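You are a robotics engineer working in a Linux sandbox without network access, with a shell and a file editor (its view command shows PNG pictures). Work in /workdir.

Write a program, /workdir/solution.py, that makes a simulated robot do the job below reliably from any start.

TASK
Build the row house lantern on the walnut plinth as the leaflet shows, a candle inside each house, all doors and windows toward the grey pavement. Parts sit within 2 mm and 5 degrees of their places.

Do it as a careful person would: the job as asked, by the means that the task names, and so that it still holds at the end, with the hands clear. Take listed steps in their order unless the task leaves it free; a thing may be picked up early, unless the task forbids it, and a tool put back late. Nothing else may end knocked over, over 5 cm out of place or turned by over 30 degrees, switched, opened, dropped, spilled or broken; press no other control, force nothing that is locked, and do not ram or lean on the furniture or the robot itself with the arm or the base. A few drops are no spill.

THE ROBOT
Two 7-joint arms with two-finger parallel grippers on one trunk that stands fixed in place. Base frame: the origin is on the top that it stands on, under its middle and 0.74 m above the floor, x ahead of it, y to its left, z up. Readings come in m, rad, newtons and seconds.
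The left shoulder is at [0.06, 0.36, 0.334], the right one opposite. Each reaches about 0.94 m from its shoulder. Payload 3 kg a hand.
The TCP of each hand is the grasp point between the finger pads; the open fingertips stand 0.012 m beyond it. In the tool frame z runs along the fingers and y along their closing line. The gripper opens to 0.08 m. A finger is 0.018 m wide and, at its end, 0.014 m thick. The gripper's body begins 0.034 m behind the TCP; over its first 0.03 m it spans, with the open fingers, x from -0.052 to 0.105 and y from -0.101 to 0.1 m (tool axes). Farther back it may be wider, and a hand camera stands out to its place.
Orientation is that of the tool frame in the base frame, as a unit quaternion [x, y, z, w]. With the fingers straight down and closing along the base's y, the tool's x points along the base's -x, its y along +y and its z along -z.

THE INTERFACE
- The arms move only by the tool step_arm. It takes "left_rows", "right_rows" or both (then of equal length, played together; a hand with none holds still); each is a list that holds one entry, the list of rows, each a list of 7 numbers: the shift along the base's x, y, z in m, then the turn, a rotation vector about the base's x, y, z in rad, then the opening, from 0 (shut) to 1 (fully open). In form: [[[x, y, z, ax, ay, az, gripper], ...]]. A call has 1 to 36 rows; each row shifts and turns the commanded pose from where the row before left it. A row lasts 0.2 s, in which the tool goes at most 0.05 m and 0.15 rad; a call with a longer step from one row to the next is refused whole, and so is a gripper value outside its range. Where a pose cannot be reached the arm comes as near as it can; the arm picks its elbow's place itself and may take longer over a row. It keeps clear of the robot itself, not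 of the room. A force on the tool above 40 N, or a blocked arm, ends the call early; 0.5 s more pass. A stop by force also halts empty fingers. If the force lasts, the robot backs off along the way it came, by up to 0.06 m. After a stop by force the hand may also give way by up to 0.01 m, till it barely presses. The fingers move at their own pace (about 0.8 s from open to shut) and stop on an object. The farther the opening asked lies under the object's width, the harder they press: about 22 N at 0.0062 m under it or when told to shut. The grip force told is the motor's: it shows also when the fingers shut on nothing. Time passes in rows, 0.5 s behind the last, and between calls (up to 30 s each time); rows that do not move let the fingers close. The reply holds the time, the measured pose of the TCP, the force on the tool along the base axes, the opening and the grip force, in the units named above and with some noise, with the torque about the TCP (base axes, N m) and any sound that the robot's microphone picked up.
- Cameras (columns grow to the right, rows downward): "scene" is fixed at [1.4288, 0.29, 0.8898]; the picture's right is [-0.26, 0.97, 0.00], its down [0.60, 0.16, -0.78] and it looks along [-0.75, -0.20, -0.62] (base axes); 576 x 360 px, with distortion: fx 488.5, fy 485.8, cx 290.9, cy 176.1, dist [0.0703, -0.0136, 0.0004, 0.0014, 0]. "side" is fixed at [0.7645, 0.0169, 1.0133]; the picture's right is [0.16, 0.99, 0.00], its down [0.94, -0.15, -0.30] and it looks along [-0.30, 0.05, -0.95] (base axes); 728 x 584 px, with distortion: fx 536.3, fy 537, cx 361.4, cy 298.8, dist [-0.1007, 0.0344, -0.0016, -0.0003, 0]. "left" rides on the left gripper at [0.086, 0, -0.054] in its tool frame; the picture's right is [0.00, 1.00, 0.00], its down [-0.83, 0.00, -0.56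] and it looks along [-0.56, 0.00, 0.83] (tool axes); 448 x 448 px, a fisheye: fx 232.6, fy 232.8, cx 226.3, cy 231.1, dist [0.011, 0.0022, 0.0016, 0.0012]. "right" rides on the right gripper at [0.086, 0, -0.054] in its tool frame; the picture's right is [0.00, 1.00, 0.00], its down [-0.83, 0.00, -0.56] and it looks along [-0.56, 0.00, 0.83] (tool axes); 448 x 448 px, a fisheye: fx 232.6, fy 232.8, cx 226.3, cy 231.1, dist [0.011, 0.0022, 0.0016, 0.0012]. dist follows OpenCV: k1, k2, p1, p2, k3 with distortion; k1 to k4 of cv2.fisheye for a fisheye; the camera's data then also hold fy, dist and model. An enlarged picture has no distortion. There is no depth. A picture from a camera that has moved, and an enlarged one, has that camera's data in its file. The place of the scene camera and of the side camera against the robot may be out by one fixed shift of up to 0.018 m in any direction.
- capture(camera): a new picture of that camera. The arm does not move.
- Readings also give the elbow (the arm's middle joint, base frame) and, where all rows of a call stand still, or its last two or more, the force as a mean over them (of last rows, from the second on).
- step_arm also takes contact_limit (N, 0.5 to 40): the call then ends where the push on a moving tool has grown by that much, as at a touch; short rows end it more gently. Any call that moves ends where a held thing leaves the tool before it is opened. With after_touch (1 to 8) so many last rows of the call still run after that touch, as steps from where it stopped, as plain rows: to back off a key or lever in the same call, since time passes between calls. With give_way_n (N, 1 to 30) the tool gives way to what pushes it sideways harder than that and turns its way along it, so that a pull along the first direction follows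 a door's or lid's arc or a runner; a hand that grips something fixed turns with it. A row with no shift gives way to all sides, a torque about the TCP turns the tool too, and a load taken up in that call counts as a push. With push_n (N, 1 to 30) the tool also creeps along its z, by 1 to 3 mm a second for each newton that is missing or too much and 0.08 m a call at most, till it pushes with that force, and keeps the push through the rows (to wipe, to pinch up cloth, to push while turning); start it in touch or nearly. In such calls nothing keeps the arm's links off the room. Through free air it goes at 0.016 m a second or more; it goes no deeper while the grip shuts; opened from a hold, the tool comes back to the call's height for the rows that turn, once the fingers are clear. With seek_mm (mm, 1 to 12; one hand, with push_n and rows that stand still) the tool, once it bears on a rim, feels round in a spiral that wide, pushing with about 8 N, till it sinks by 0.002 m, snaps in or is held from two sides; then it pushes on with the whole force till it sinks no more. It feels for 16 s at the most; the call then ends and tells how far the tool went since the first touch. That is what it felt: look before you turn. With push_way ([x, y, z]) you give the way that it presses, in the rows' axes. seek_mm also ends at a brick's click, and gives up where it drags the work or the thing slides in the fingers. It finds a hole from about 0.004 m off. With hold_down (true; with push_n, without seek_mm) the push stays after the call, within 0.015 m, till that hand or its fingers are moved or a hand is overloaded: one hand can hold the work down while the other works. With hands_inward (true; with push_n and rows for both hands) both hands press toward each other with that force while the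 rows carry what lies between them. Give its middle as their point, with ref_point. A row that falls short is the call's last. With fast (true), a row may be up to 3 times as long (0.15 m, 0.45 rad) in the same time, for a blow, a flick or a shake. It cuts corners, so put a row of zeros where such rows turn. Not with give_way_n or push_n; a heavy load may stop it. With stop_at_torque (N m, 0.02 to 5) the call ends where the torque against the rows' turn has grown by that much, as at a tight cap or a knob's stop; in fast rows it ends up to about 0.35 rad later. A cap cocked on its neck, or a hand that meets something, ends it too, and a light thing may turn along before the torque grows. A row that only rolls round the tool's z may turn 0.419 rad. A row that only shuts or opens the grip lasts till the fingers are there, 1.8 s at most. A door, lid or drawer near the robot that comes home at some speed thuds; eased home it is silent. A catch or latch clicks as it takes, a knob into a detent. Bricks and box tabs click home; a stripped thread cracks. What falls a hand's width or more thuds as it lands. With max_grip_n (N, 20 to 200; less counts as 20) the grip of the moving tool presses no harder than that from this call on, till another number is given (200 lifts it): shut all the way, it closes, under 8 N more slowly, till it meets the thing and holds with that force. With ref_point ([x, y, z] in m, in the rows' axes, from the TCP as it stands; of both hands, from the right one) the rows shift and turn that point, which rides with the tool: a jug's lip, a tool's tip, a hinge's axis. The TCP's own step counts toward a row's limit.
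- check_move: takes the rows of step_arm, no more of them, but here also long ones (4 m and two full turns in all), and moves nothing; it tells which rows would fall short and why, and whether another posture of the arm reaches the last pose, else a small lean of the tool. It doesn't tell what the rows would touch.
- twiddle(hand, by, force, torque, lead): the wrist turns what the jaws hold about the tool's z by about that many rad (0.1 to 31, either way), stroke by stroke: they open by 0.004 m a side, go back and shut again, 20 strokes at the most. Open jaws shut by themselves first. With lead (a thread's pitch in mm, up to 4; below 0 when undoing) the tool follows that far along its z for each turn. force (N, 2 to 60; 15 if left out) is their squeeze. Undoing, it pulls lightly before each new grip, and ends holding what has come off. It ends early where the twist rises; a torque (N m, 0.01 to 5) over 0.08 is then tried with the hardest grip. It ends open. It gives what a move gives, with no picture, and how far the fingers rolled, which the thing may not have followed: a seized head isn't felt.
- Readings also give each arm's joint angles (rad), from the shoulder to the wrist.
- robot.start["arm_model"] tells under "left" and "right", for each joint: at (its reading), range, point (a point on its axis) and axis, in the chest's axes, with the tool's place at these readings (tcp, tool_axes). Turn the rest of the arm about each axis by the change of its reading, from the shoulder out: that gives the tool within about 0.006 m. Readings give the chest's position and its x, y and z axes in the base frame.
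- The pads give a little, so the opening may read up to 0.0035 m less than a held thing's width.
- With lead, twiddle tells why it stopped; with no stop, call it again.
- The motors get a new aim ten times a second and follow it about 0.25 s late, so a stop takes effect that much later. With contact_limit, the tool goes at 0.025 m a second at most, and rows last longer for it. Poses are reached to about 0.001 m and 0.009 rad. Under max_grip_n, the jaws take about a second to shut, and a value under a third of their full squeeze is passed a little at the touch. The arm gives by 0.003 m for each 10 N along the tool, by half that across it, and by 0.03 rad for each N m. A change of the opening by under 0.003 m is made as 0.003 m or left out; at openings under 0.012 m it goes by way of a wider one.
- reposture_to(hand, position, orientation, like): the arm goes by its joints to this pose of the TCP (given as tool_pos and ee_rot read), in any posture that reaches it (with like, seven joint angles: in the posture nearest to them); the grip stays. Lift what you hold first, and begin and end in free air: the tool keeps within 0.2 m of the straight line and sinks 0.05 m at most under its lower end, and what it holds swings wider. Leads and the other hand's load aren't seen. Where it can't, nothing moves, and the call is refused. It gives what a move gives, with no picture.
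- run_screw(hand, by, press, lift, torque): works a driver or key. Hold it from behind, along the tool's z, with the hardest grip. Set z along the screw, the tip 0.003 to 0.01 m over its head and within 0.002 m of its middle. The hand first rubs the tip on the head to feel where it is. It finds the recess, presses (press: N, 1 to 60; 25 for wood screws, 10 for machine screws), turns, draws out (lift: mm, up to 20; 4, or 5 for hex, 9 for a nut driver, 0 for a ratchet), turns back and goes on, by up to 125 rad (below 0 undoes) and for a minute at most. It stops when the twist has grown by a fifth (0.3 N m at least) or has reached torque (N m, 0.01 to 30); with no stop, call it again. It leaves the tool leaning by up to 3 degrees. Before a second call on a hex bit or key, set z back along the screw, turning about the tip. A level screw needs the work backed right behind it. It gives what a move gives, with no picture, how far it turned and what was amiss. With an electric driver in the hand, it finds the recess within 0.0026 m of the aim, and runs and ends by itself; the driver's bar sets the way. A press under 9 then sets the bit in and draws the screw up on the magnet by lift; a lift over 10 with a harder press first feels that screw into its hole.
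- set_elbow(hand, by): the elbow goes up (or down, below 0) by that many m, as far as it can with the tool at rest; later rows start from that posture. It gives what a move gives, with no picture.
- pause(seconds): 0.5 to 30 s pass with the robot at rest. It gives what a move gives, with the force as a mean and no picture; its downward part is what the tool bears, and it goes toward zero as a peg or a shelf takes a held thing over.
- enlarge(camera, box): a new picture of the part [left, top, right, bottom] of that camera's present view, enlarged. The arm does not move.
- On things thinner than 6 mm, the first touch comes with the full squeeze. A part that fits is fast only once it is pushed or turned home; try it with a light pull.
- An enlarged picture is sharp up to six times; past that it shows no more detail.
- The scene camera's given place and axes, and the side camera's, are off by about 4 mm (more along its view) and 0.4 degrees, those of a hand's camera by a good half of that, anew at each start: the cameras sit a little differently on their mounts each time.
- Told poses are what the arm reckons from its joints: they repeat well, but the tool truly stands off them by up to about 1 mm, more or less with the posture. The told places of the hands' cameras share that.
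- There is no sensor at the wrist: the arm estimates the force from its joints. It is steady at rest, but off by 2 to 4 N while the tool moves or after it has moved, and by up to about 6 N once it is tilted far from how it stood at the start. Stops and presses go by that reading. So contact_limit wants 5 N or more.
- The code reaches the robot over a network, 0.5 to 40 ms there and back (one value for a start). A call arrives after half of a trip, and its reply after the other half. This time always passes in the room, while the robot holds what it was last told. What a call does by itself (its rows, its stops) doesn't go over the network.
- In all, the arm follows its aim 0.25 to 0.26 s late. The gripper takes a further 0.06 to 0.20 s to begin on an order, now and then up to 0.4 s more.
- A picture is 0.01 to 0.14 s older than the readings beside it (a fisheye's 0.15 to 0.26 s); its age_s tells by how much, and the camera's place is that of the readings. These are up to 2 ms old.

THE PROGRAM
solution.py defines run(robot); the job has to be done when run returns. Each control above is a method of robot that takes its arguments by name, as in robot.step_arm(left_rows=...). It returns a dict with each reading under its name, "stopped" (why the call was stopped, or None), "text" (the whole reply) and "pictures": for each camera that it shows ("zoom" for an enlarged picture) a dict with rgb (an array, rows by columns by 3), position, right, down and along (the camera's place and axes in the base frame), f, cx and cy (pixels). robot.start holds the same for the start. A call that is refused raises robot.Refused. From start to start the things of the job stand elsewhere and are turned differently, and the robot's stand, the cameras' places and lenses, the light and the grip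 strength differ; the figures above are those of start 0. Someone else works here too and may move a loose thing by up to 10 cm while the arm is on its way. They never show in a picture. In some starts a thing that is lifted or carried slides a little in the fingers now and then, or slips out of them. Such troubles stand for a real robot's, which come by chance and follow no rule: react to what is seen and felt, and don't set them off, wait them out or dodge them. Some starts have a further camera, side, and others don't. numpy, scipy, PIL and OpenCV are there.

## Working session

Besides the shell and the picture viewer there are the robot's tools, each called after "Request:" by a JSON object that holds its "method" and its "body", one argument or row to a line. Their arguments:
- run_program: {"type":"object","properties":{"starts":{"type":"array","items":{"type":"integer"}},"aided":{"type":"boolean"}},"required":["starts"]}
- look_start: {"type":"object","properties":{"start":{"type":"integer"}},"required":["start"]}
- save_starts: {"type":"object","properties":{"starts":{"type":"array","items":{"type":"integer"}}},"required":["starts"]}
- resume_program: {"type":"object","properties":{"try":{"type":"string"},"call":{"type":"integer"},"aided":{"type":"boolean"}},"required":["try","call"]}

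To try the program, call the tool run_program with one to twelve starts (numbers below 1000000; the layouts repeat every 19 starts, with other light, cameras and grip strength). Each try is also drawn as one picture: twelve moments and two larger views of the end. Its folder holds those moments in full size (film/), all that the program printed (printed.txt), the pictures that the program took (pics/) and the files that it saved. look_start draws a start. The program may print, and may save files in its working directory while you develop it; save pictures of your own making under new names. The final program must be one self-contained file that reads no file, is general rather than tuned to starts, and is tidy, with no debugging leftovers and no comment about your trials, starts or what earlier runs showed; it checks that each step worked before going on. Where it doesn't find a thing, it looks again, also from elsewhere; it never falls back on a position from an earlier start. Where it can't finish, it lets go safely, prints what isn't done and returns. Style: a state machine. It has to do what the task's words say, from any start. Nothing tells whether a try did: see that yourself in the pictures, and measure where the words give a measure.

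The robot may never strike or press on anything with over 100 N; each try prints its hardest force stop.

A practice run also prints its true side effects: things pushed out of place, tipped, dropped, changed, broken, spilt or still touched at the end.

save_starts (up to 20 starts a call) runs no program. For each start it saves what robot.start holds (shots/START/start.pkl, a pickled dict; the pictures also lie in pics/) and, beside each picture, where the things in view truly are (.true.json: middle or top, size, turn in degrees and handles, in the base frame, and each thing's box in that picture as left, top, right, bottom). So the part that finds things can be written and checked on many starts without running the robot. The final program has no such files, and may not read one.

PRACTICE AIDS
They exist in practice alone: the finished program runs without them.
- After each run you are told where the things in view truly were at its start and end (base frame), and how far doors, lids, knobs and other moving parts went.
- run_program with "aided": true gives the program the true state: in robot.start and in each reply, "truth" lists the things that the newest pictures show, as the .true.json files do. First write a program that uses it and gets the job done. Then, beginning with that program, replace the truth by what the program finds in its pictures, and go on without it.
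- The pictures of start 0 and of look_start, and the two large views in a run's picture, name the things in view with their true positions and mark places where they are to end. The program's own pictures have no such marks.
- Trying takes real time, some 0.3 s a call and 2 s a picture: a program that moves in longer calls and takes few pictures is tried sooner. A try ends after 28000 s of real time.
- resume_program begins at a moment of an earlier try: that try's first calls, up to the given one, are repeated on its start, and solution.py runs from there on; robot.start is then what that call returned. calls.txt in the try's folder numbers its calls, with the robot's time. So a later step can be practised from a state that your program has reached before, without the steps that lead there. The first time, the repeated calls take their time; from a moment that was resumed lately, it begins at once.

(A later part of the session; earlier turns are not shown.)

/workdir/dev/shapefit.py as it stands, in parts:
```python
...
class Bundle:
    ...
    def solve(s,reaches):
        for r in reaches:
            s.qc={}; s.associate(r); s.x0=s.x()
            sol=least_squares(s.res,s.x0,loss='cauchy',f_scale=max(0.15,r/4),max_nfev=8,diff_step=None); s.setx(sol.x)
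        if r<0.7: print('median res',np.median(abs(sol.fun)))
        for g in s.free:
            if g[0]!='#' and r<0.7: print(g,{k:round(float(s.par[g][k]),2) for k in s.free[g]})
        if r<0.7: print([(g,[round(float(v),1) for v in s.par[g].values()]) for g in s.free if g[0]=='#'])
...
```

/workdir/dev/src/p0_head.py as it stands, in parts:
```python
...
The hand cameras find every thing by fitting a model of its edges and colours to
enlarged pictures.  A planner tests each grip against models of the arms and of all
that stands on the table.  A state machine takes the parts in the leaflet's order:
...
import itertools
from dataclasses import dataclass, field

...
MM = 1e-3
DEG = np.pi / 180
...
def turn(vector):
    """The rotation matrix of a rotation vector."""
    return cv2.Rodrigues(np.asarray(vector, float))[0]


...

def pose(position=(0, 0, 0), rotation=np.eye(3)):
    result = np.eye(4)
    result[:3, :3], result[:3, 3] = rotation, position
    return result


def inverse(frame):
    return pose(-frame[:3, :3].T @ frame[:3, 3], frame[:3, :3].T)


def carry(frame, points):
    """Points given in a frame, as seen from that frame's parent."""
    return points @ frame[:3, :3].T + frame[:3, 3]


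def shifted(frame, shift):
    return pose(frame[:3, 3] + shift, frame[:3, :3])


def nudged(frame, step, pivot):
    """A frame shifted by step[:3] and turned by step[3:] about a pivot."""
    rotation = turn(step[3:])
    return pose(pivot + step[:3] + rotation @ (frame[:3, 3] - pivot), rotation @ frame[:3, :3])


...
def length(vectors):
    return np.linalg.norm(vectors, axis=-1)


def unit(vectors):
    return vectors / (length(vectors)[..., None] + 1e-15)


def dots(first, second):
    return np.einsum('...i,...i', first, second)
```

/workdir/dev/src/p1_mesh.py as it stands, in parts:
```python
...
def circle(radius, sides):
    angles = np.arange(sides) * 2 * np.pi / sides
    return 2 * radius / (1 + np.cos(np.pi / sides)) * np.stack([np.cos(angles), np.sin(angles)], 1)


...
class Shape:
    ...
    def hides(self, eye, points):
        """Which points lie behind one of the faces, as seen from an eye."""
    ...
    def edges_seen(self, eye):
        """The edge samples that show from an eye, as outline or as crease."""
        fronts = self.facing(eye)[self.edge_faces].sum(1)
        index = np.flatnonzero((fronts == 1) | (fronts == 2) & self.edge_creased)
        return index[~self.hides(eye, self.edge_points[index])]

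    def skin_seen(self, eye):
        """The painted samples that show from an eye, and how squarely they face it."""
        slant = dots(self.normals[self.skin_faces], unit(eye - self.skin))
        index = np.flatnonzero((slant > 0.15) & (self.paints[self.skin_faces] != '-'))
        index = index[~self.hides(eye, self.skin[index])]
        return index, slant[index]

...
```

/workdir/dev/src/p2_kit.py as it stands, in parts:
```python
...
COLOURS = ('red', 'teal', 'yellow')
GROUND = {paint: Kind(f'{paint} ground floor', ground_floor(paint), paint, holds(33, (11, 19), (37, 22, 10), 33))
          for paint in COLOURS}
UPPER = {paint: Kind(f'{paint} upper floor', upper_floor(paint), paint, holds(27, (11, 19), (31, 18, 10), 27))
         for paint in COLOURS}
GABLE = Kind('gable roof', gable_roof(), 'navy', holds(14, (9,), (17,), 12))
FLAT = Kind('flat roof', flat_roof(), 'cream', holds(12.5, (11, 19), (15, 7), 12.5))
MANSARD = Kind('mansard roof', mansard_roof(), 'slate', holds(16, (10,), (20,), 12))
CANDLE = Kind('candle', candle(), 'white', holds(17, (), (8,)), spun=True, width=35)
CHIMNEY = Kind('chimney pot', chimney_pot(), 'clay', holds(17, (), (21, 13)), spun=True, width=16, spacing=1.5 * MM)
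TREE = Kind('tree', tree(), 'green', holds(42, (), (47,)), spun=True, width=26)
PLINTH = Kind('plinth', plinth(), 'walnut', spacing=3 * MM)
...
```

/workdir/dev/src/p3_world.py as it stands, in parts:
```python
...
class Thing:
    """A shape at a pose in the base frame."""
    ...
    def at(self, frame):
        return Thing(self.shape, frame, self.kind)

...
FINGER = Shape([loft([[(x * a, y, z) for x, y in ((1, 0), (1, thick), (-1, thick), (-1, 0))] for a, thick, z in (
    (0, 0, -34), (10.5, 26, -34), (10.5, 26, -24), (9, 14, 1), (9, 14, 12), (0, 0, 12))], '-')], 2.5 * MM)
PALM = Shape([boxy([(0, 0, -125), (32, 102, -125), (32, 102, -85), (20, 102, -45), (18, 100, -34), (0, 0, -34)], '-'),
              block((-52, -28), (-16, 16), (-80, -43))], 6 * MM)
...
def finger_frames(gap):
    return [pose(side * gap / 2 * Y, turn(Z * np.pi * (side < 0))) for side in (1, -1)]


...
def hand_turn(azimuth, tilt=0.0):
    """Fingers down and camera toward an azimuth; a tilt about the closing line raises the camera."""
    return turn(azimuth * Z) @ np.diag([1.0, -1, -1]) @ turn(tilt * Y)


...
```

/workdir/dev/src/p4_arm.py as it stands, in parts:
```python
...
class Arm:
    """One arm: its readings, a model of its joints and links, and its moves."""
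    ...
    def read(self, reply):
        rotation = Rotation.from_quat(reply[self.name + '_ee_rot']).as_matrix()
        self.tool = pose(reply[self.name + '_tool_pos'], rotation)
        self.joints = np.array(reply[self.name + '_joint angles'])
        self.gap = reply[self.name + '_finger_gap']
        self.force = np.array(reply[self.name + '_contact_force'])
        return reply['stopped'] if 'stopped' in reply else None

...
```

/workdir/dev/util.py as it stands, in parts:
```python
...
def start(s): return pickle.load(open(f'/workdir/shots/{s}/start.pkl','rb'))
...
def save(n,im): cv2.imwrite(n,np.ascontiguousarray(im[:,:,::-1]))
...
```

```bash
cd /workdir/dev/src; sed -i 's/^from dataclasses import dataclass, field/from dataclasses import dataclass\nfrom functools import cached_property/' p0_head.py
cat > p5_see.py <<'EOF'
# ---------------------------------------------------------------- pictures

# Each paint as the logs of brightness, red over green and green over blue, in a light
# that makes the table TABLE_COLOUR: three means, then three spreads.
TABLE_COLOUR = np.array([176.0, 166.0, 136.0])
PAINTS = {
    'table': (5.0, 0.06, 0.19, 0.22, 0.025, 0.04),
    'wood': (4.2, 0.4, 0.25, 0.35, 0.06, 0.06),
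    'walnut': (4.0, 0.25, 0.17, 0.25, 0.05, 0.05),
    'floor': (4.6, 0.12, 0.12, 0.25, 0.03, 0.03),
    'paper': (5.1, 0.0, 0.04, 0.2, 0.025, 0.04),
    'white': (5.3, 0.0, 0.03, 0.25, 0.025, 0.04),
    'cream': (5.2, 0.02, 0.08, 0.25, 0.025, 0.04),
    'pale': (5.1, 0.12, 0.2, 0.25, 0.05, 0.06),
    'grey': (4.8, 0.0, 0.06, 0.2, 0.03, 0.04),
    'red': (4.3, 0.7, 0.2, 0.4, 0.15, 0.08),
    'teal': (4.2, -0.5, 0.05, 0.45, 0.2, 0.08),
    'yellow': (4.7, 0.2, 0.75, 0.4, 0.08, 0.2),
    'navy': (4.3, -0.05, -0.25, 0.4, 0.07, 0.1),
    'slate': (4.3, -0.03, 0.0, 0.5, 0.05, 0.05),
    'clay': (4.7, 0.55, 0.3, 0.3, 0.1, 0.07),
    'green': (4.3, -0.35, 0.5, 0.35, 0.12, 0.12),
}
BACKGROUND = ('table', 'wood', 'walnut', 'floor')
CAMERA_SLOPE = 34 * DEG


def sample(image, pixels):
    pixels = np.asarray(pixels, np.float32)
    return cv2.remap(image, pixels.reshape(len(pixels), -1, 2), None, cv2.INTER_LINEAR).reshape(
        pixels.shape[:-1] + image.shape[2:])


def camera_frame(data):
    axes = np.stack([data['right'], data['down'], data['along']], 1)
    return pose(data['position'], Rotation.from_matrix(axes).as_matrix())


class Picture:
    """An enlarged picture from a hand camera, with the maps that are worked out from it."""

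    def __init__(self, camera, data):
        self.camera, self.told, self.rgb = camera, camera_frame(data), data['rgb']
        self.focus, self.middle = data['f'], np.array([data['cx'], data['cy']]) - 0.5
        arm = camera.arm
        self.tool = arm.tool
        self.hand = [Thing(FINGER, arm.tool @ frame) for frame in finger_frames(arm.gap)] + [Thing(PALM, arm.tool)]
        self.maps = {}

    @property
    def frame(self):
        return self.told @ self.camera.error

    @property
    def eye(self):
        return self.frame[:3, 3]

    def project(self, points):
        """The pixels of points, and their depths."""
        local = carry(inverse(self.frame), points)
        depths = np.maximum(local[..., 2], MM)
        return local[..., :2] * (self.focus / depths)[..., None] + self.middle, depths

    def frames(self, points, border=4):
        pixels = self.project(points)[0]
        return ((pixels > border) & (pixels < np.array(self.rgb.shape[1::-1]) - 1 - border)).all(-1)

    def unhidden(self, points, covers):
        result, eye = np.ones(len(points), bool), self.eye
        for thing in self.hand + covers:
            result[result] = ~thing.hides(eye, points[result])
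        return result

    def shows(self, points, covers):
        result = self.frames(points)
        result[result] = self.unhidden(points[result], covers)
        return result

    def grain(self, point):
        """The size of a pixel at a point."""
        return self.project(point)[1] / self.focus

    @cached_property
    def balanced(self):
        return cv2.GaussianBlur((self.rgb * self.camera.gains).astype(np.float32), (0, 0), 0.8)

    @cached_property
    def tone(self):
        return np.sqrt(self.balanced + 10)

    @cached_property
    def colours(self):
        red, green, blue = cv2.split(np.log(self.balanced + 8))
        return np.stack([(red + green + blue) / 3, red - green, green - blue])

    def likelihood(self, paint):
        if ('likelihood', paint) not in self.maps:
            mean, spread = np.float32(PAINTS[paint]).reshape(2, 3, 1, 1)
            off = (((self.colours - mean) / spread) ** 2).sum(0)
            self.maps['likelihood', paint] = (1 + off / 10) ** -6.5 / spread.prod()
        return self.maps['likelihood', paint]

    def painted(self, paint):
        """For each pixel, the odds (0 to 1) that it shows a paint and not the background."""
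        if paint not in self.maps:
            own = self.likelihood(paint)
            self.maps[paint] = own / (own + 4 + sum(self.likelihood(other) for other in BACKGROUND if other != paint))
        return self.maps[paint]

    @cached_property
    def thin_edges(self):
        """At each edge pixel, a vector at twice the angle of the edge's normal."""
        across, down = (cv2.Sobel(self.tone, cv2.CV_32F, k, 1 - k) / 8 for k in (1, 0))
        xx, xy, yy = dots(across, across), dots(across, down), dots(down, down)
        angle, strength = np.arctan2(2 * xy, xx - yy), np.hypot(2 * xy, xx - yy)
        grid = np.indices(strength.shape)[::-1].transpose(1, 2, 0)
        step = np.stack([np.cos(angle / 2), np.sin(angle / 2)], -1)
        crest = (strength >= sample(strength, grid + step)) & (strength > sample(strength, grid - step))
        faint = max(0.1 ** 2, 10 * np.median(strength))
        weight = crest * strength / (strength + faint)
        return np.float32(np.stack([weight * np.cos(angle), weight * np.sin(angle)], -1))

    def edges(self, blur):
        """The thin edges, spread over so many pixels with their height kept."""
        level = max(0, round(2 * np.log2(blur)))
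        if level not in self.maps:
            blur = 2 ** (level / 2)
            self.maps[level] = cv2.GaussianBlur(self.thin_edges, (0, 0), blur) * np.float32(2.5 * blur)
        return self.maps[level]


class Camera:
    """A hand's camera.  error is how it sits off its told place; gains make its colours neutral."""

    def __init__(self, arm):
        data = arm.robot.start['pictures'][arm.name]
        self.arm, self.focus, self.middle = arm, data['f'], np.array([data['cx'], data['cy']])
        self.size = np.array(data['rgb'].shape[1::-1])
        self.mount = inverse(arm.tool) @ camera_frame(data)
        self.error, self.gains = np.eye(4), None

    def viewpoint(self, target, azimuth, slope, distance):
        """The tool's pose that shows a target from an azimuth, at a slope off the vertical."""
        rotation = hand_turn(azimuth, CAMERA_SLOPE - slope)
        camera = pose(rotation=rotation) @ self.mount
        return pose(target - distance * camera[:3, 2] - camera[:3, 3], rotation)

    def enlarge(self, direction, half):
        """A picture round a direction (angles right and down from the axis), half as wide as that angle."""
        half = np.clip(half * self.focus, self.size[0] / 12, self.size[0] / 3)
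        middle = np.clip(self.middle + np.array(direction) * self.focus, half + 30, self.size - half - 30)
        box = [int(corner) for corner in (*(middle - half), *(middle + half))]
        return Picture(self, self.arm.robot.enlarge(camera=self.arm.name, box=box)['pictures']['zoom'])

    def picture_of(self, point, radius):
        local = carry(inverse(self.arm.tool @ self.mount), point)
        return self.enlarge(unit(local[:2]) * np.arctan2(length(local[:2]), local[2]), np.arctan2(radius, length(local)))

    def balance(self, pictures, points):
        """Sets the gains from points of the table's plane, most of which are bare table."""
        colours = np.concatenate([sample(picture.rgb, picture.project(points[picture.shows(points, [])])[0])
                                  for picture in pictures]).astype(float)
        red, _, blue = colours.T
        warm = colours[(red > blue * np.percentile(red / (blue + 1), 15))]
        ranked = warm[np.argsort(warm.sum(1))]
        self.gains = TABLE_COLOUR / np.median(ranked[len(ranked) // 2:], axis=0)


# ---------------------------------------------------------------- fitting shapes to pictures

@dataclass
class Outline:
    """The edge samples of a thing that a picture shows."""
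    points: np.ndarray
    across: np.ndarray
    spans: np.ndarray
    normals: np.ndarray

    @classmethod
    def of(cls, thing, picture, shown, most=None):
        shape, frame = thing.shape, picture.frame
        index = shape.edges_seen(carry(inverse(thing.frame), frame[:3, 3]))
        if most and len(index) > most:
            index = index[np.linspace(0, len(index) - 1, most).astype(int)]
        points = carry(thing.frame, shape.edge_points[index])
        keep = shown(points)
        index, points = index[keep], points[keep]
        across = np.cross(unit(points - frame[:3, 3]), shape.edge_ways[index] @ thing.frame[:3, :3].T)
        return cls(points, unit(across), shape.edge_spans[index] * length(across), across @ frame[:3, :2])

    def response(self, picture, blur, shifts):
        """How well each sample, at each shift, lies on an edge that runs its way: -1 to 1."""
        x, y = unit(self.normals).T
        edges = picture.edges(blur / picture.grain(self.points.mean(0)))
        found = sample(edges, picture.project(self.points + shifts[:, None])[0])
        return np.clip(found[..., 0] * (x * x - y * y) + found[..., 1] * (2 * x * y), -1, 1)

    def offsets(self, picture, reach):
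        """How far each sample lies from the edge near it, and the weight of that finding."""
        pixels, depths = picture.project(self.points)
        normals = unit(self.normals)
        grains = depths / picture.focus * length(self.across @ picture.frame[:3, :2])
        reach = max(1.5, round(reach / grains.mean()))
        steps = np.arange(-reach - 1, reach + 1.1, 0.5)
        lines = pixels[:, None] + steps[:, None] * normals[:, None]
        profile = sum(sample(picture.tone, lines + side * normals[:, None, ::-1] * (-1, 1)) for side in (-2, 0, 2)) / 3
        slope = length(profile[:, 2:] - profile[:, :-2])
        before, middle, after = slope[:, :-2], slope[:, 1:-1], slope[:, 2:]
        merit = ((middle > before) & (middle >= after)) * np.sqrt(middle) * np.exp(-0.85 * (steps[2:-2] / reach) ** 2)
        best = np.arange(len(merit)), merit.argmax(1)
        before, middle, after = before[best], middle[best], after[best]
        found = steps[2:-2][best[1]] + 0.25 * (before - after) / np.minimum(before - 2 * middle + after, -1e-9)
        trust = (merit[best] > 0) * middle ** 2 / (middle ** 2 + 0.15 ** 2)
        offsets = np.where(trust > 0, found, 0) * grains
        outlying = 1 + (offsets / (0.4 * reach * grains)) ** 2
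        return offsets, trust / outlying * self.spans / (2 * MM) / ((0.35 * MM) ** 2 + (0.5 * grains) ** 2)

    def leverage(self, pivot):
        """How a shift and a turn about a pivot move each sample across its edge."""
        return np.hstack([self.across, np.cross(self.points - pivot, self.across)])


def paint_response(thing, picture, shown, shifts, most=80):
    """For each shift, how well the thing's faces show their paints (-1 to 1), or None."""
    index, slants = thing.shape.skin_seen(carry(inverse(thing.frame), picture.eye))
    index, slants = (array[::1 + len(index) // most] for array in (index, slants))
    points = carry(thing.frame, thing.shape.skin[index])
    keep = shown(points)
    points, slants, paints = points[keep], slants[keep], thing.shape.paints[thing.shape.skin_faces[index[keep]]]
    total = np.zeros(len(shifts))
    for paint in set(paints):
        pixels = picture.project(points[paints == paint] + shifts[:, None])[0]
        total += sample(2 * picture.painted(paint) - 1, pixels) @ slants[paints == paint]
    return total / (slants.sum() + 1e-9)


def sweep(thing, frames, shifts, pictures, covers, blur):
    """The thing at the one of these poses and shifts that fits best."""
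    scores = np.zeros((len(frames), len(shifts)))
    for (i, frame), picture in itertools.product(enumerate(frames), pictures):
        def shown(points):
            return picture.unhidden(points, covers)
        outline = Outline.of(thing.at(frame), picture, shown, 140)
        if len(outline.points) > 10:
            scores[i] += outline.response(picture, blur, shifts) @ outline.spans / outline.spans.sum()
            scores[i] += 0.4 * paint_response(thing.at(frame), picture, shown, shifts)
    i, j = np.unravel_index(scores.argmax(), scores.shape)
    return thing.at(shifted(frames[i], shifts[j]))


def slack(shift, rise, tip, spin, axes=np.eye(3)):
    """How firmly a pose is known beforehand, from its spreads along and about axes."""
    spreads = np.array([*np.broadcast_to(shift, 2), rise, *np.broadcast_to(tip, 2), spin])
    both = np.kron(np.eye(2), axes)
    return both @ np.diag(spreads ** -2.0) @ both.T


STANDING = slack(10 * MM, 0.4 * MM, 0.05 * DEG, 10 * DEG)
TUMBLED = slack(10 * MM, 3 * MM, 6 * DEG, 10 * DEG)


def refine(thing, pictures, covers, firmness=STANDING, reaches=(1.5, 1.0, 0.7, 0.5)):
    """The thing, moved until its edges lie on those of the pictures."""
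    moved = np.zeros(6)
    for reach in reaches:
        matrix, pull = firmness.copy(), -firmness @ moved
        for picture in pictures:
            outline = Outline.of(thing, picture, lambda points: picture.shows(points, covers))
            if len(outline.points) > 5:
                offsets, weights = outline.offsets(picture, reach * MM)
                leverage = outline.leverage(thing.centre)
                matrix += leverage.T * weights @ leverage
                pull += leverage.T * weights @ offsets
        step = np.linalg.solve(matrix, pull)
        moved += step
        thing = thing.at(nudged(thing.frame, step, thing.centre))
    return thing


@dataclass
class Fit:
    """How well pictures bear out a thing.

    seen is the length of its edges in view, edges the share of them that is there, paint the
    share of its faces in the right colour, and evidence a sum that ranks rival readings.
    """
    thing: Thing
    seen: float = 0.0
    edges: float = 0.0
    paint: float = 0.0
    evidence: float = 0.0

    @classmethod
    def of(cls, thing, pictures, covers, blur=0.6 * MM):
        fit, still = cls(thing), np.zeros((1, 3))
        for picture in pictures:
            def shown(points):
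                return picture.shows(points, covers)
            outline = Outline.of(thing, picture, shown)
            if len(outline.points) > 5:
                span = outline.spans.sum()
                fit.seen += span
                fit.edges += outline.response(picture, blur, still)[0] @ outline.spans
                fit.paint += span * (1 + paint_response(thing, picture, shown, still)[0]) / 2
        fit.evidence = fit.edges - 0.35 * fit.seen
        fit.edges, fit.paint = fit.edges / (fit.seen + 1e-9), fit.paint / (fit.seen + 1e-9)
        return fit


def calibrate(camera, thing, pictures):
    """Finds the camera's error, and with it the pose of a thing that it shows from several sides."""
    count = 12 + 3 * len(pictures)
    firmness = np.diag(np.full(count, (0.25 * MM) ** -2))
    firmness[:6, :6] = slack(10 * MM, 0.3 * MM, 0.05 * DEG, 10 * DEG)
    firmness[6:12, 6:12] = slack(3 * MM, 4 * MM, 0.3 * DEG, 0.3 * DEG)
    moved = np.zeros(count)
    for reach in (None, 1.5, 1.0, 0.7, 0.5, 0.5):
        matrix, pull = firmness.copy(), -firmness @ moved
        for i, picture in enumerate(pictures):
            own = slice(12 + 3 * i, 15 + 3 * i)
            here = thing.at(shifted(thing.frame, moved[own]))
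            found = here if reach else settle(here, [picture], [], 8 * MM)
            outline = Outline.of(found, picture, lambda points: picture.shows(points, []))
            offsets, weights = outline.offsets(picture, (reach or 1) * MM)
            offsets += dots(outline.across, outline.points - carry(here.frame @ inverse(found.frame), outline.points))
            leverage = np.zeros((len(offsets), count))
            leverage[:, :6], leverage[:, own] = outline.leverage(thing.centre), outline.across
            leverage[:, 6:12] = -outline.leverage(picture.eye) @ np.kron(np.eye(2), picture.frame[:3, :3])
            matrix += leverage.T * weights @ leverage
            pull += leverage.T * weights @ offsets
        step = np.linalg.solve(matrix, pull)
        moved += step
        thing = thing.at(nudged(thing.frame, step[:6], thing.centre))
        camera.error = camera.error @ pose(step[6:9], turn(step[9:12]))
    return thing


def square(reach, count, first=X, second=Y):
    """Shifts on a grid, count of them to each side of the middle."""
    steps = np.linspace(-reach, reach, 2 * count + 1)
    return (steps[:, None, None] * first + steps[:, None] * second).reshape(-1, 3)


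def turned(thing, angles, axis=Z):
    """The thing's pose, turned about its middle by each of the angles."""
    return [nudged(thing.frame, np.append(np.zeros(3), angle * axis), thing.centre) for angle in angles]


def is_round(thing):
    return thing.kind.spun and abs(thing.frame[2, 2]) > 0.9


def settle(thing, pictures, covers, reach, firmness=STANDING):
    """The thing at its best fit within a reach of where it is thought to be."""
    while reach > 1.5 * MM:
        step = reach / 6
        angles = [0] if is_round(thing) else np.arange(-1, 2) * min(2 * step / thing.shape.radius, 8 * DEG)
        thing = sweep(thing, turned(thing, angles), square(reach, 6), pictures, covers, max(0.6 * step, 0.5 * MM))
        reach = 1.3 * step
    return refine(thing, pictures, covers, firmness)
EOF
cd ..; cat > off.py <<'EOF'
"""offline: rebuild Picture objects from a log.pkl"""
from util import *
import sys,time
_loadsample=None
for f in sorted(glob.glob('/workdir/dev/src/p[0-6]*.py')): exec(compile(open(f).read(),f,'exec'))
KINDS={'walnut plinth':PLINTH,'battery candle':CANDLE,'chimney pot':CHIMNEY,'gable roof piece':GABLE,'flat roof piece':FLAT,'mansard roof piece':MANSARD,'model tree':TREE}
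for c in COLOURS: KINDS[c+' ground floor piece']=GROUND[c]; KINDS[c+' upper floor piece']=UPPER[c]
def from_truth(t):
    k=KINDS[t['name']]; c=np.array(t['centre']); yaw=t.get('yaw_deg',t.get('turn',0))*DEG
    z=0.005 if c[2]-k.shape.half[2]>0.0025 else 0
    return Thing(k.shape,pose((c[0],c[1],z),turn(Z*yaw)),k)
def load(path):
    d=pickle.load(open(path,'rb'))
    class R: start=d['start']
    arm=Arm(R,'left'); cam=Camera(arm); pics={}
    for z in d['log']:
        arm.tool,arm.gap=z['tool'],z['gap']; pics.setdefault(z['tag'],[]).append(Picture(cam,z))
    pts=square(0.3,30)+(0.42,0.05,0); cam.balance(pics['wide'],pts)
    return cam,pics,d['truth']
def draw(pic,things,z=1,covers=None):
    im=cv2.resize(np.clip(pic.balanced,0,255).astype(np.uint8),None,fx=z,fy=z)
    for t in things:
        o=Outline.of(t,pic,(lambda p:pic.frames(p)) if t in pic.hand else (lambda p:pic.shows(p,[c for c in (things if covers is None else covers) if c is not t and c not in pic.hand])))
        for u in (pic.project(o.points)[0]+.5)*z-.5: cv2.circle(im,tuple(int(round(v*8)) for v in u),5,(0,255,255),-1,cv2.LINE_AA,3)
    return im[::-1,::-1]
LOGS=sorted(glob.glob('/workdir/runs/00[89]*/log.pkl'))
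EOF
cat > t_cal.py <<'EOF'
from off import *
for path in LOGS:
    cam,pics,tr=load(path); 
    if path==LOGS[0]: print(tr[0])
    t0=time.time(); P=from_truth([t for t in tr if 'plinth' in t['name']][0]); Q=calibrate(cam,P,pics['plinth'])
    print(path[14:26],cam.gains,'err',cam.error[:3,3]*1e3,Rotation.from_matrix(cam.error[:3,:3]).as_rotvec()/DEG,'d',(Q.frame-P.frame)[:3,3]*1e3,'%.1f'%(time.time()-t0))
    print('   ',[((refine(Q,[p],[],slack(.01,.01,.0001,.1)).frame-Q.frame)[:3,3]*1e3).round(1).tolist() for p in pics['plinth']+pics['wide'][1:3]])
save('/tmp/a.png',grid([draw(p,[Q]+p.hand[:2],1.5) for p in pics['plinth'][1:]+pics['wide'][2:3]],2))
EOF
python3 t_cal.py
```

```text
{'name': 'walnut plinth', 'centre': [0.412, -0.005, 0.013], 'size': [0.25, 0.09, 0.025], 'yaw': -76.0, 'tilt': 0, 'foot_top_z': [0.0, 0.025]}
008_start15/ [1.0602 1.0779 1.0794] err [-0.964   3.1397 -0.9829] [ 0.7809 -0.0788 -0.0817] d [ 5.859  -4.3083 -0.4194] 0.5
    [[-0.0, 0.2, -0.1], [-0.1, -0.2, -0.3], [0.4, -0.2, -0.7], [-0.1, 0.2, 0.1], [-0.9, -0.4, -1.3], [-0.2, 0.1, -0.5]]
009_start10/ [1.1429 1.1942 1.2143] err [0.2346 1.17   1.5397] [-0.2194  0.6445 -0.3147] d [ 4.06   -5.1471 -0.5173] 0.5
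    [[0.0, 0.1, -0.1], [0.1, -0.0, 0.4], [-0.1, 0.0, 0.1], [0.1, -0.0, -0.2], [-1.4, -0.7, -1.8], [-0.3, 0.2, -0.5]]
009_start13/ [1.0798 1.0921 1.0625] err [ 1.7592 -0.3881 -1.9816] [-0.0693  0.0241  0.3518] d [ 2.5433 -7.8708  1.3194] 0.5
    [[-0.0, -0.1, 0.4], [0.0, 0.1, 0.1], [-0.0, -0.3, -0.4], [-0.1, -0.1, 0.1], [-1.0, -0.2, -2.1], [-0.8, 0.3, -0.8]]
009_start24/ [1.1429 1.1528 1.1429] err [-1.5747  4.7223  3.4213] [0.0207 0.3285 0.0307] d [ 3.4047 -3.1657 -0.4924] 0.5
    [[0.1, 0.0, 0.3], [-0.0, 0.0, 0.1], [0.1, -0.1, -0.2], [0.0, -0.0, 0.3], [-0.9, -0.5, -0.2], [-0.5, 0.1, -0.5]]
009_start3/l [1.1892 1.2296 1.2143] err [ -4.3099 -14.5125  -1.3636] [-1.8917  0.5058 -0.6721] d [-3.0108 -3.7373 -0.132 ] 0.5
    [[-0.0, 0.1, 0.0], [0.0, -0.0, 0.3], [-0.0, 0.0, 0.1], [0.1, -0.0, 0.0], [-0.5, -0.1, -1.3], [-0.1, -0.7, 1.3]]
009_start8/l [0.9514 1.0061 0.9927] err [-1.0563  0.1523 -0.0545] [-0.4067  0.6189 -0.281 ] d [ 2.7193 -7.738   0.6516] 0.5
    [[-0.1, 0.2, -0.4], [-0.1, -0.0, 0.1], [0.0, -0.0, -0.0], [-0.1, -0.1, 0.2], [-2.7, -1.0, -4.7], [-0.4, 0.5, -1.5]]
```

View /tmp/a.png

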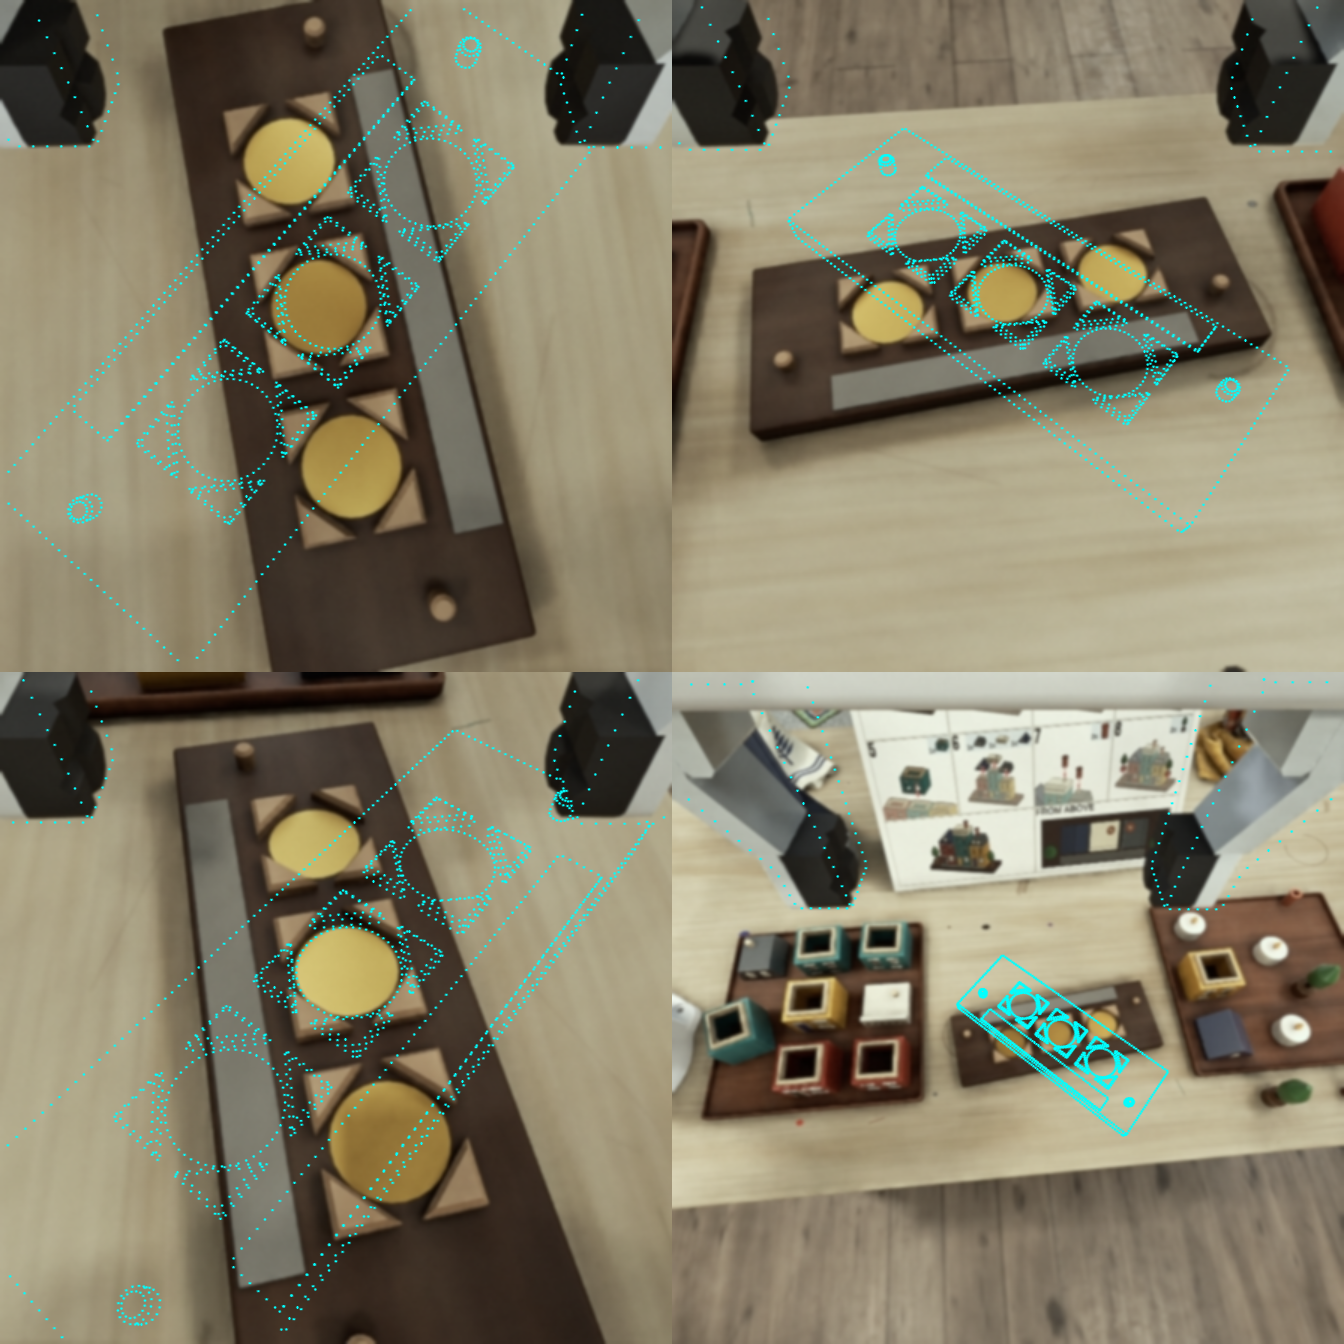

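```bash
cd /workdir/dev; sed -i "s/t.get('yaw_deg',t.get('turn',0))/t['yaw']/" off.py; sed -i '$d' t_cal.py; sed -i 's/    if path==LOGS\[0\]: print(tr\[0\])//' t_cal.py; python3 t_cal.py
```

```text
008_start15/ [1.0602 1.0779 1.0794] err [-1.9881 -1.8599 -2.6103] [-0.0422  0.0033  0.1775] d [ 0.5741 -0.5769  0.1215] 0.4
    [[-0.1, 0.1, -0.0], [0.2, 0.1, 0.5], [-0.0, -0.2, -0.2], [-0.0, 0.1, -0.2], [-2.6, 0.4, -0.2], [-0.9, 1.6, -0.4]]
009_start10/ [1.1429 1.1942 1.2143] err [ 1.8313  4.1445 -2.2545] [0.3096 0.3539 0.8262] d [-0.3872 -0.0384 -0.269 ] 0.4
    [[-0.5, 0.4, -1.5], [-0.0, -0.2, -2.0], [0.0, -0.1, -0.9], [0.5, 0.2, -1.3], [-1.8, -1.5, -2.1], [0.8, -2.1, -0.8]]
009_start13/ [1.0798 1.0921 1.0625] err [-0.3616 -3.2734 -0.6772] [-0.2319  0.2687  0.3253] d [-0.5289 -0.9444  0.1771] 0.5
    [[0.0, -0.1, 0.3], [0.1, 0.2, -0.1], [0.4, -0.2, -0.0], [-0.4, -0.3, 0.2], [-0.9, 0.3, 0.9], [-1.4, 2.4, -1.9]]
009_start24/ [1.1429 1.1528 1.1429] err [ 0.3127  2.2875 -4.3725] [0.1148 0.0325 0.0325] d [ 0.8543  0.0155 -0.0997] 0.4
    [[-0.1, 0.4, -0.9], [0.2, -0.4, -0.9], [0.4, -0.9, -1.6], [0.6, -0.1, -1.0], [-1.3, -1.7, -3.8], [1.0, -0.5, -1.4]]
009_start3/l [1.1892 1.2296 1.2143] err [-1.2523 -4.4724 -2.1021] [-0.3713 -0.0526  0.1137] d [-0.9595  0.051   0.235 ] 0.4
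    [[-0.2, 0.1, 0.2], [0.1, 0.3, 0.2], [0.3, -0.2, 0.0], [-0.2, -0.2, -0.2], [-2.4, -0.4, -0.3], [-0.7, 0.9, -0.6]]
009_start8/l [0.9514 1.0061 0.9927] err [-1.7521  0.8746 -2.7561] [-0.2307  0.0586 -0.0989] d [ 1.5689 -0.3762 -0.3552] 0.4
    [[-0.9, -0.1, -0.4], [-0.3, -0.1, -0.8], [0.1, -0.2, -0.9], [-0.4, 0.5, -0.6], [-1.3, -1.9, -1.6], [-1.7, -0.0, -1.1]]
```

```bash
cd /workdir/dev; cat > t_bias.py <<'EOF'
from off import *
# joint linear analysis: camera 6, focal, per-picture offsets, polarity bias
def analyse(cam,Q,pics,gamma):
    for p in pics:
        p.__dict__['tone']=np.float32(cv2.GaussianBlur(np.float32((p.rgb/180.+.02)**gamma),(0,0),0.7)*7/gamma**.5)
    rows=[];rhs=[];W=[]; n=15+3*len(pics)
    for i,p in enumerate(pics):
        F=refine(Q,[p],[],slack(.01,.01,.005,.1),(2,1.5,1,.7,.5))
        o=Outline.of(F,p,lambda x:p.shows(x,[])); off,w=o.offsets(p,0.5*MM)
        px,d=p.project(o.points); nn=unit(o.normals); g=d/p.focus
        pol=np.sign((sample(p.tone,px+nn*(off/g+1.5)[:,None])-sample(p.tone,px+nn*(off/g-1.5)[:,None])).sum(1))
        off=off+dots(o.across,o.points-carry(Q.frame@inverse(F.frame),o.points))
        J=np.zeros((len(off),n)); J[:,:6]=o.leverage(Q.centre); J[:,6:12]=-o.leverage(p.eye)@np.kron(np.eye(2),p.frame[:3,:3])
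        loc=carry(inverse(p.frame),o.points); J[:,12]=dots(o.normals,loc[:,:2]); J[:,13]=pol*g; J[:,14]=pol*MM; J[:,15+3*i:18+3*i]=o.across
        rows.append(J);rhs.append(off);W.append(w)
    J,r,w=map(np.concatenate,(rows,rhs,W))
    F=np.diag(np.full(n,(0.4*MM)**-2)); F[:6,:6]=slack(.01,.0003,.001,.1); F[6:12,6:12]=slack(.005,.005,.01,.01); F[12,12]=.01**-2; F[13,13]=1; F[14,14]=1
    x=np.linalg.solve(J.T*w@J+F,J.T*w@r); res=r-J@x
    e=cam.error@pose(x[6:9],turn(x[9:12]))
    print(' g',gamma,'cam',(e[:3,3]*1e3).round(1),(Rotation.from_matrix(e[:3,:3]).as_rotvec()/DEG).round(2),'f%%%.2f'%(x[12]*100),'pol px %.2f mm %.2f'%(x[13],x[14]),'res %.3f'%(1e3*np.sqrt((w*res**2).sum()/w.sum())),'own',(x[15:].reshape(-1,3)*1e3).std(0).round(2),(x[17::3]*1e3).round(1))
for path in LOGS:
    cam,pics,tr=load(path)
    P=from_truth([t for t in tr if 'plinth' in t['name']][0]); Q=calibrate(cam,P,pics['plinth']); print(path[14:26])
    use=pics['plinth']+[p for p in pics['wide'] if p.shows(carry(Q.frame,Q.shape.vertices),[]).mean()>.8]
    for g in (0.5,1,2.2): analyse(cam,Q,use,g)
EOF
python3 t_bias.py
```

```text
008_start15/
 g 0.5 cam [-1.9 -1.4 -2.6] [0.08 0.01 0.08] f%-0.08 pol px -0.04 mm -0.02 res 0.377 own [0.78 0.53 0.51] [-0.1  0.7 -0.2 -0.2  0.6  0.2 -0.9]
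 g 1 cam [-1.9 -1.6 -2.5] [0.07 0.   0.07] f%-0.10 pol px 0.01 mm -0.02 res 0.363 own [0.81 0.53 0.5 ] [-0.1  0.6 -0.3 -0.4  0.6  0.4 -0.8]
 g 2.2 cam [-1.9 -1.7 -2. ] [0.06 0.01 0.08] f%-0.18 pol px 0.13 mm -0.04 res 0.349 own [0.86 0.47 0.63] [-0.2  0.4 -0.4 -0.5  0.6  1.  -0.9]
009_start10/
 g 0.5 cam [ 2.5  2.4 -4.6] [-0.16  0.16  0.5 ] f%0.02 pol px 0.04 mm -0.04 res 0.365 own [0.8  0.27 0.91] [-0.6  0.1 -1.2  0.  -0.   1.8]
 g 1 cam [ 2.4  2.6 -4.9] [-0.13  0.19  0.56] f%0.15 pol px 0.09 mm -0.05 res 0.368 own [0.84 0.36 0.98] [-0.7  0.  -1.1  0.1 -0.1  2. ]
 g 2.2 cam [ 2.3  2.5 -5.3] [-0.13  0.21  0.7 ] f%0.34 pol px 0.18 mm -0.07 res 0.375 own [0.96 0.41 1.17] [-1.1 -0.  -1.1  0.1 -0.1  2.4]
009_start13/
 g 0.5 cam [ 0.8 -2.7  0.6] [-0.04  0.12  0.39] f%-0.50 pol px -0.05 mm -0.04 res 0.432 own [0.86 0.42 0.92] [-0.1 -0.3 -0.2 -0.2  2.1 -0.6 -1. ]
 g 1 cam [ 1.2 -2.6  0.2] [-0.05  0.06  0.38] f%-0.26 pol px -0.00 mm -0.03 res 0.419 own [1.02 0.51 1.25] [-0.3 -0.5 -0.4 -0.2  3.  -0.7 -1. ]
 g 2.2 cam [-0.  -3.3  0.7] [-0.1   0.2   0.06] f%-0.55 pol px 0.16 mm -0.05 res 0.384 own [0.58 0.48 0.67] [-0.7 -0.5 -0.6 -0.4  1.3  0.4  0.5]
009_start24/
 g 0.5 cam [ 0.5  0.4 -4.4] [-0.24  0.03 -0.01] f%-0.49 pol px -0.06 mm -0.04 res 0.415 own [0.75 0.62 0.6 ] [-0.2  0.1 -0.4 -0.7 -0.5  0.8  0.9]
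 g 1 cam [ 0.5  0.3 -4.3] [-0.26  0.02 -0.  ] f%-0.48 pol px -0.01 mm -0.03 res 0.395 own [0.76 0.6  0.63] [-0.2 -0.  -0.4 -0.8 -0.4  0.9  1. ]
 g 2.2 cam [ 0.6 -0.  -4.1] [-0.32  0.01  0.03] f%-0.49 pol px 0.18 mm -0.06 res 0.385 own [0.73 0.47 0.77] [-0.2 -0.2 -0.5 -1.2 -0.   1.1  1.1]
009_start3/l
 g 0.5 cam [-1.3 -4.5 -0.6] [-0.27 -0.04 -0.11] f%-0.71 pol px -0.04 mm -0.04 res 0.414 own [1.06 0.86 0.36] [ 0.   0.1  0.1 -0.6  0.2  0.5 -0.4]
 g 1 cam [-1.2 -4.3 -0.6] [-0.24 -0.04 -0.11] f%-0.70 pol px 0.02 mm -0.03 res 0.401 own [1.05 0.85 0.42] [-0.   0.   0.1 -0.7  0.4  0.6 -0.4]
 g 2.2 cam [-1.2 -4.6 -0.5] [-0.29 -0.05 -0.16] f%-0.58 pol px 0.18 mm -0.06 res 0.389 own [0.85 0.73 0.55] [-0.2 -0.3  0.  -0.9  0.9  0.5  0. ]
009_start8/l
 g 0.5 cam [-1.4  0.3 -3.2] [-0.27 -0.12  0.11] f%-0.29 pol px 0.06 mm -0.11 res 0.427 own [0.85 1.   0.23] [-0.1  0.2 -0.   0.1 -0.1 -0.5  0.3  0.1]
 g 1 cam [-1.4  0.3 -3.1] [-0.27 -0.12  0.14] f%-0.31 pol px 0.10 mm -0.11 res 0.414 own [0.85 0.96 0.22] [-0.3  0.2 -0.2  0.   0.1 -0.4  0.3  0.2]
 g 2.2 cam [-1.5 -0.3 -3. ] [-0.34 -0.12  0.14] f%-0.30 pol px 0.20 mm -0.10 res 0.393 own [0.79 0.85 0.47] [-0.6 -0.1 -0.5 -0.2  0.6 -0.3  0.3  0.8]
```

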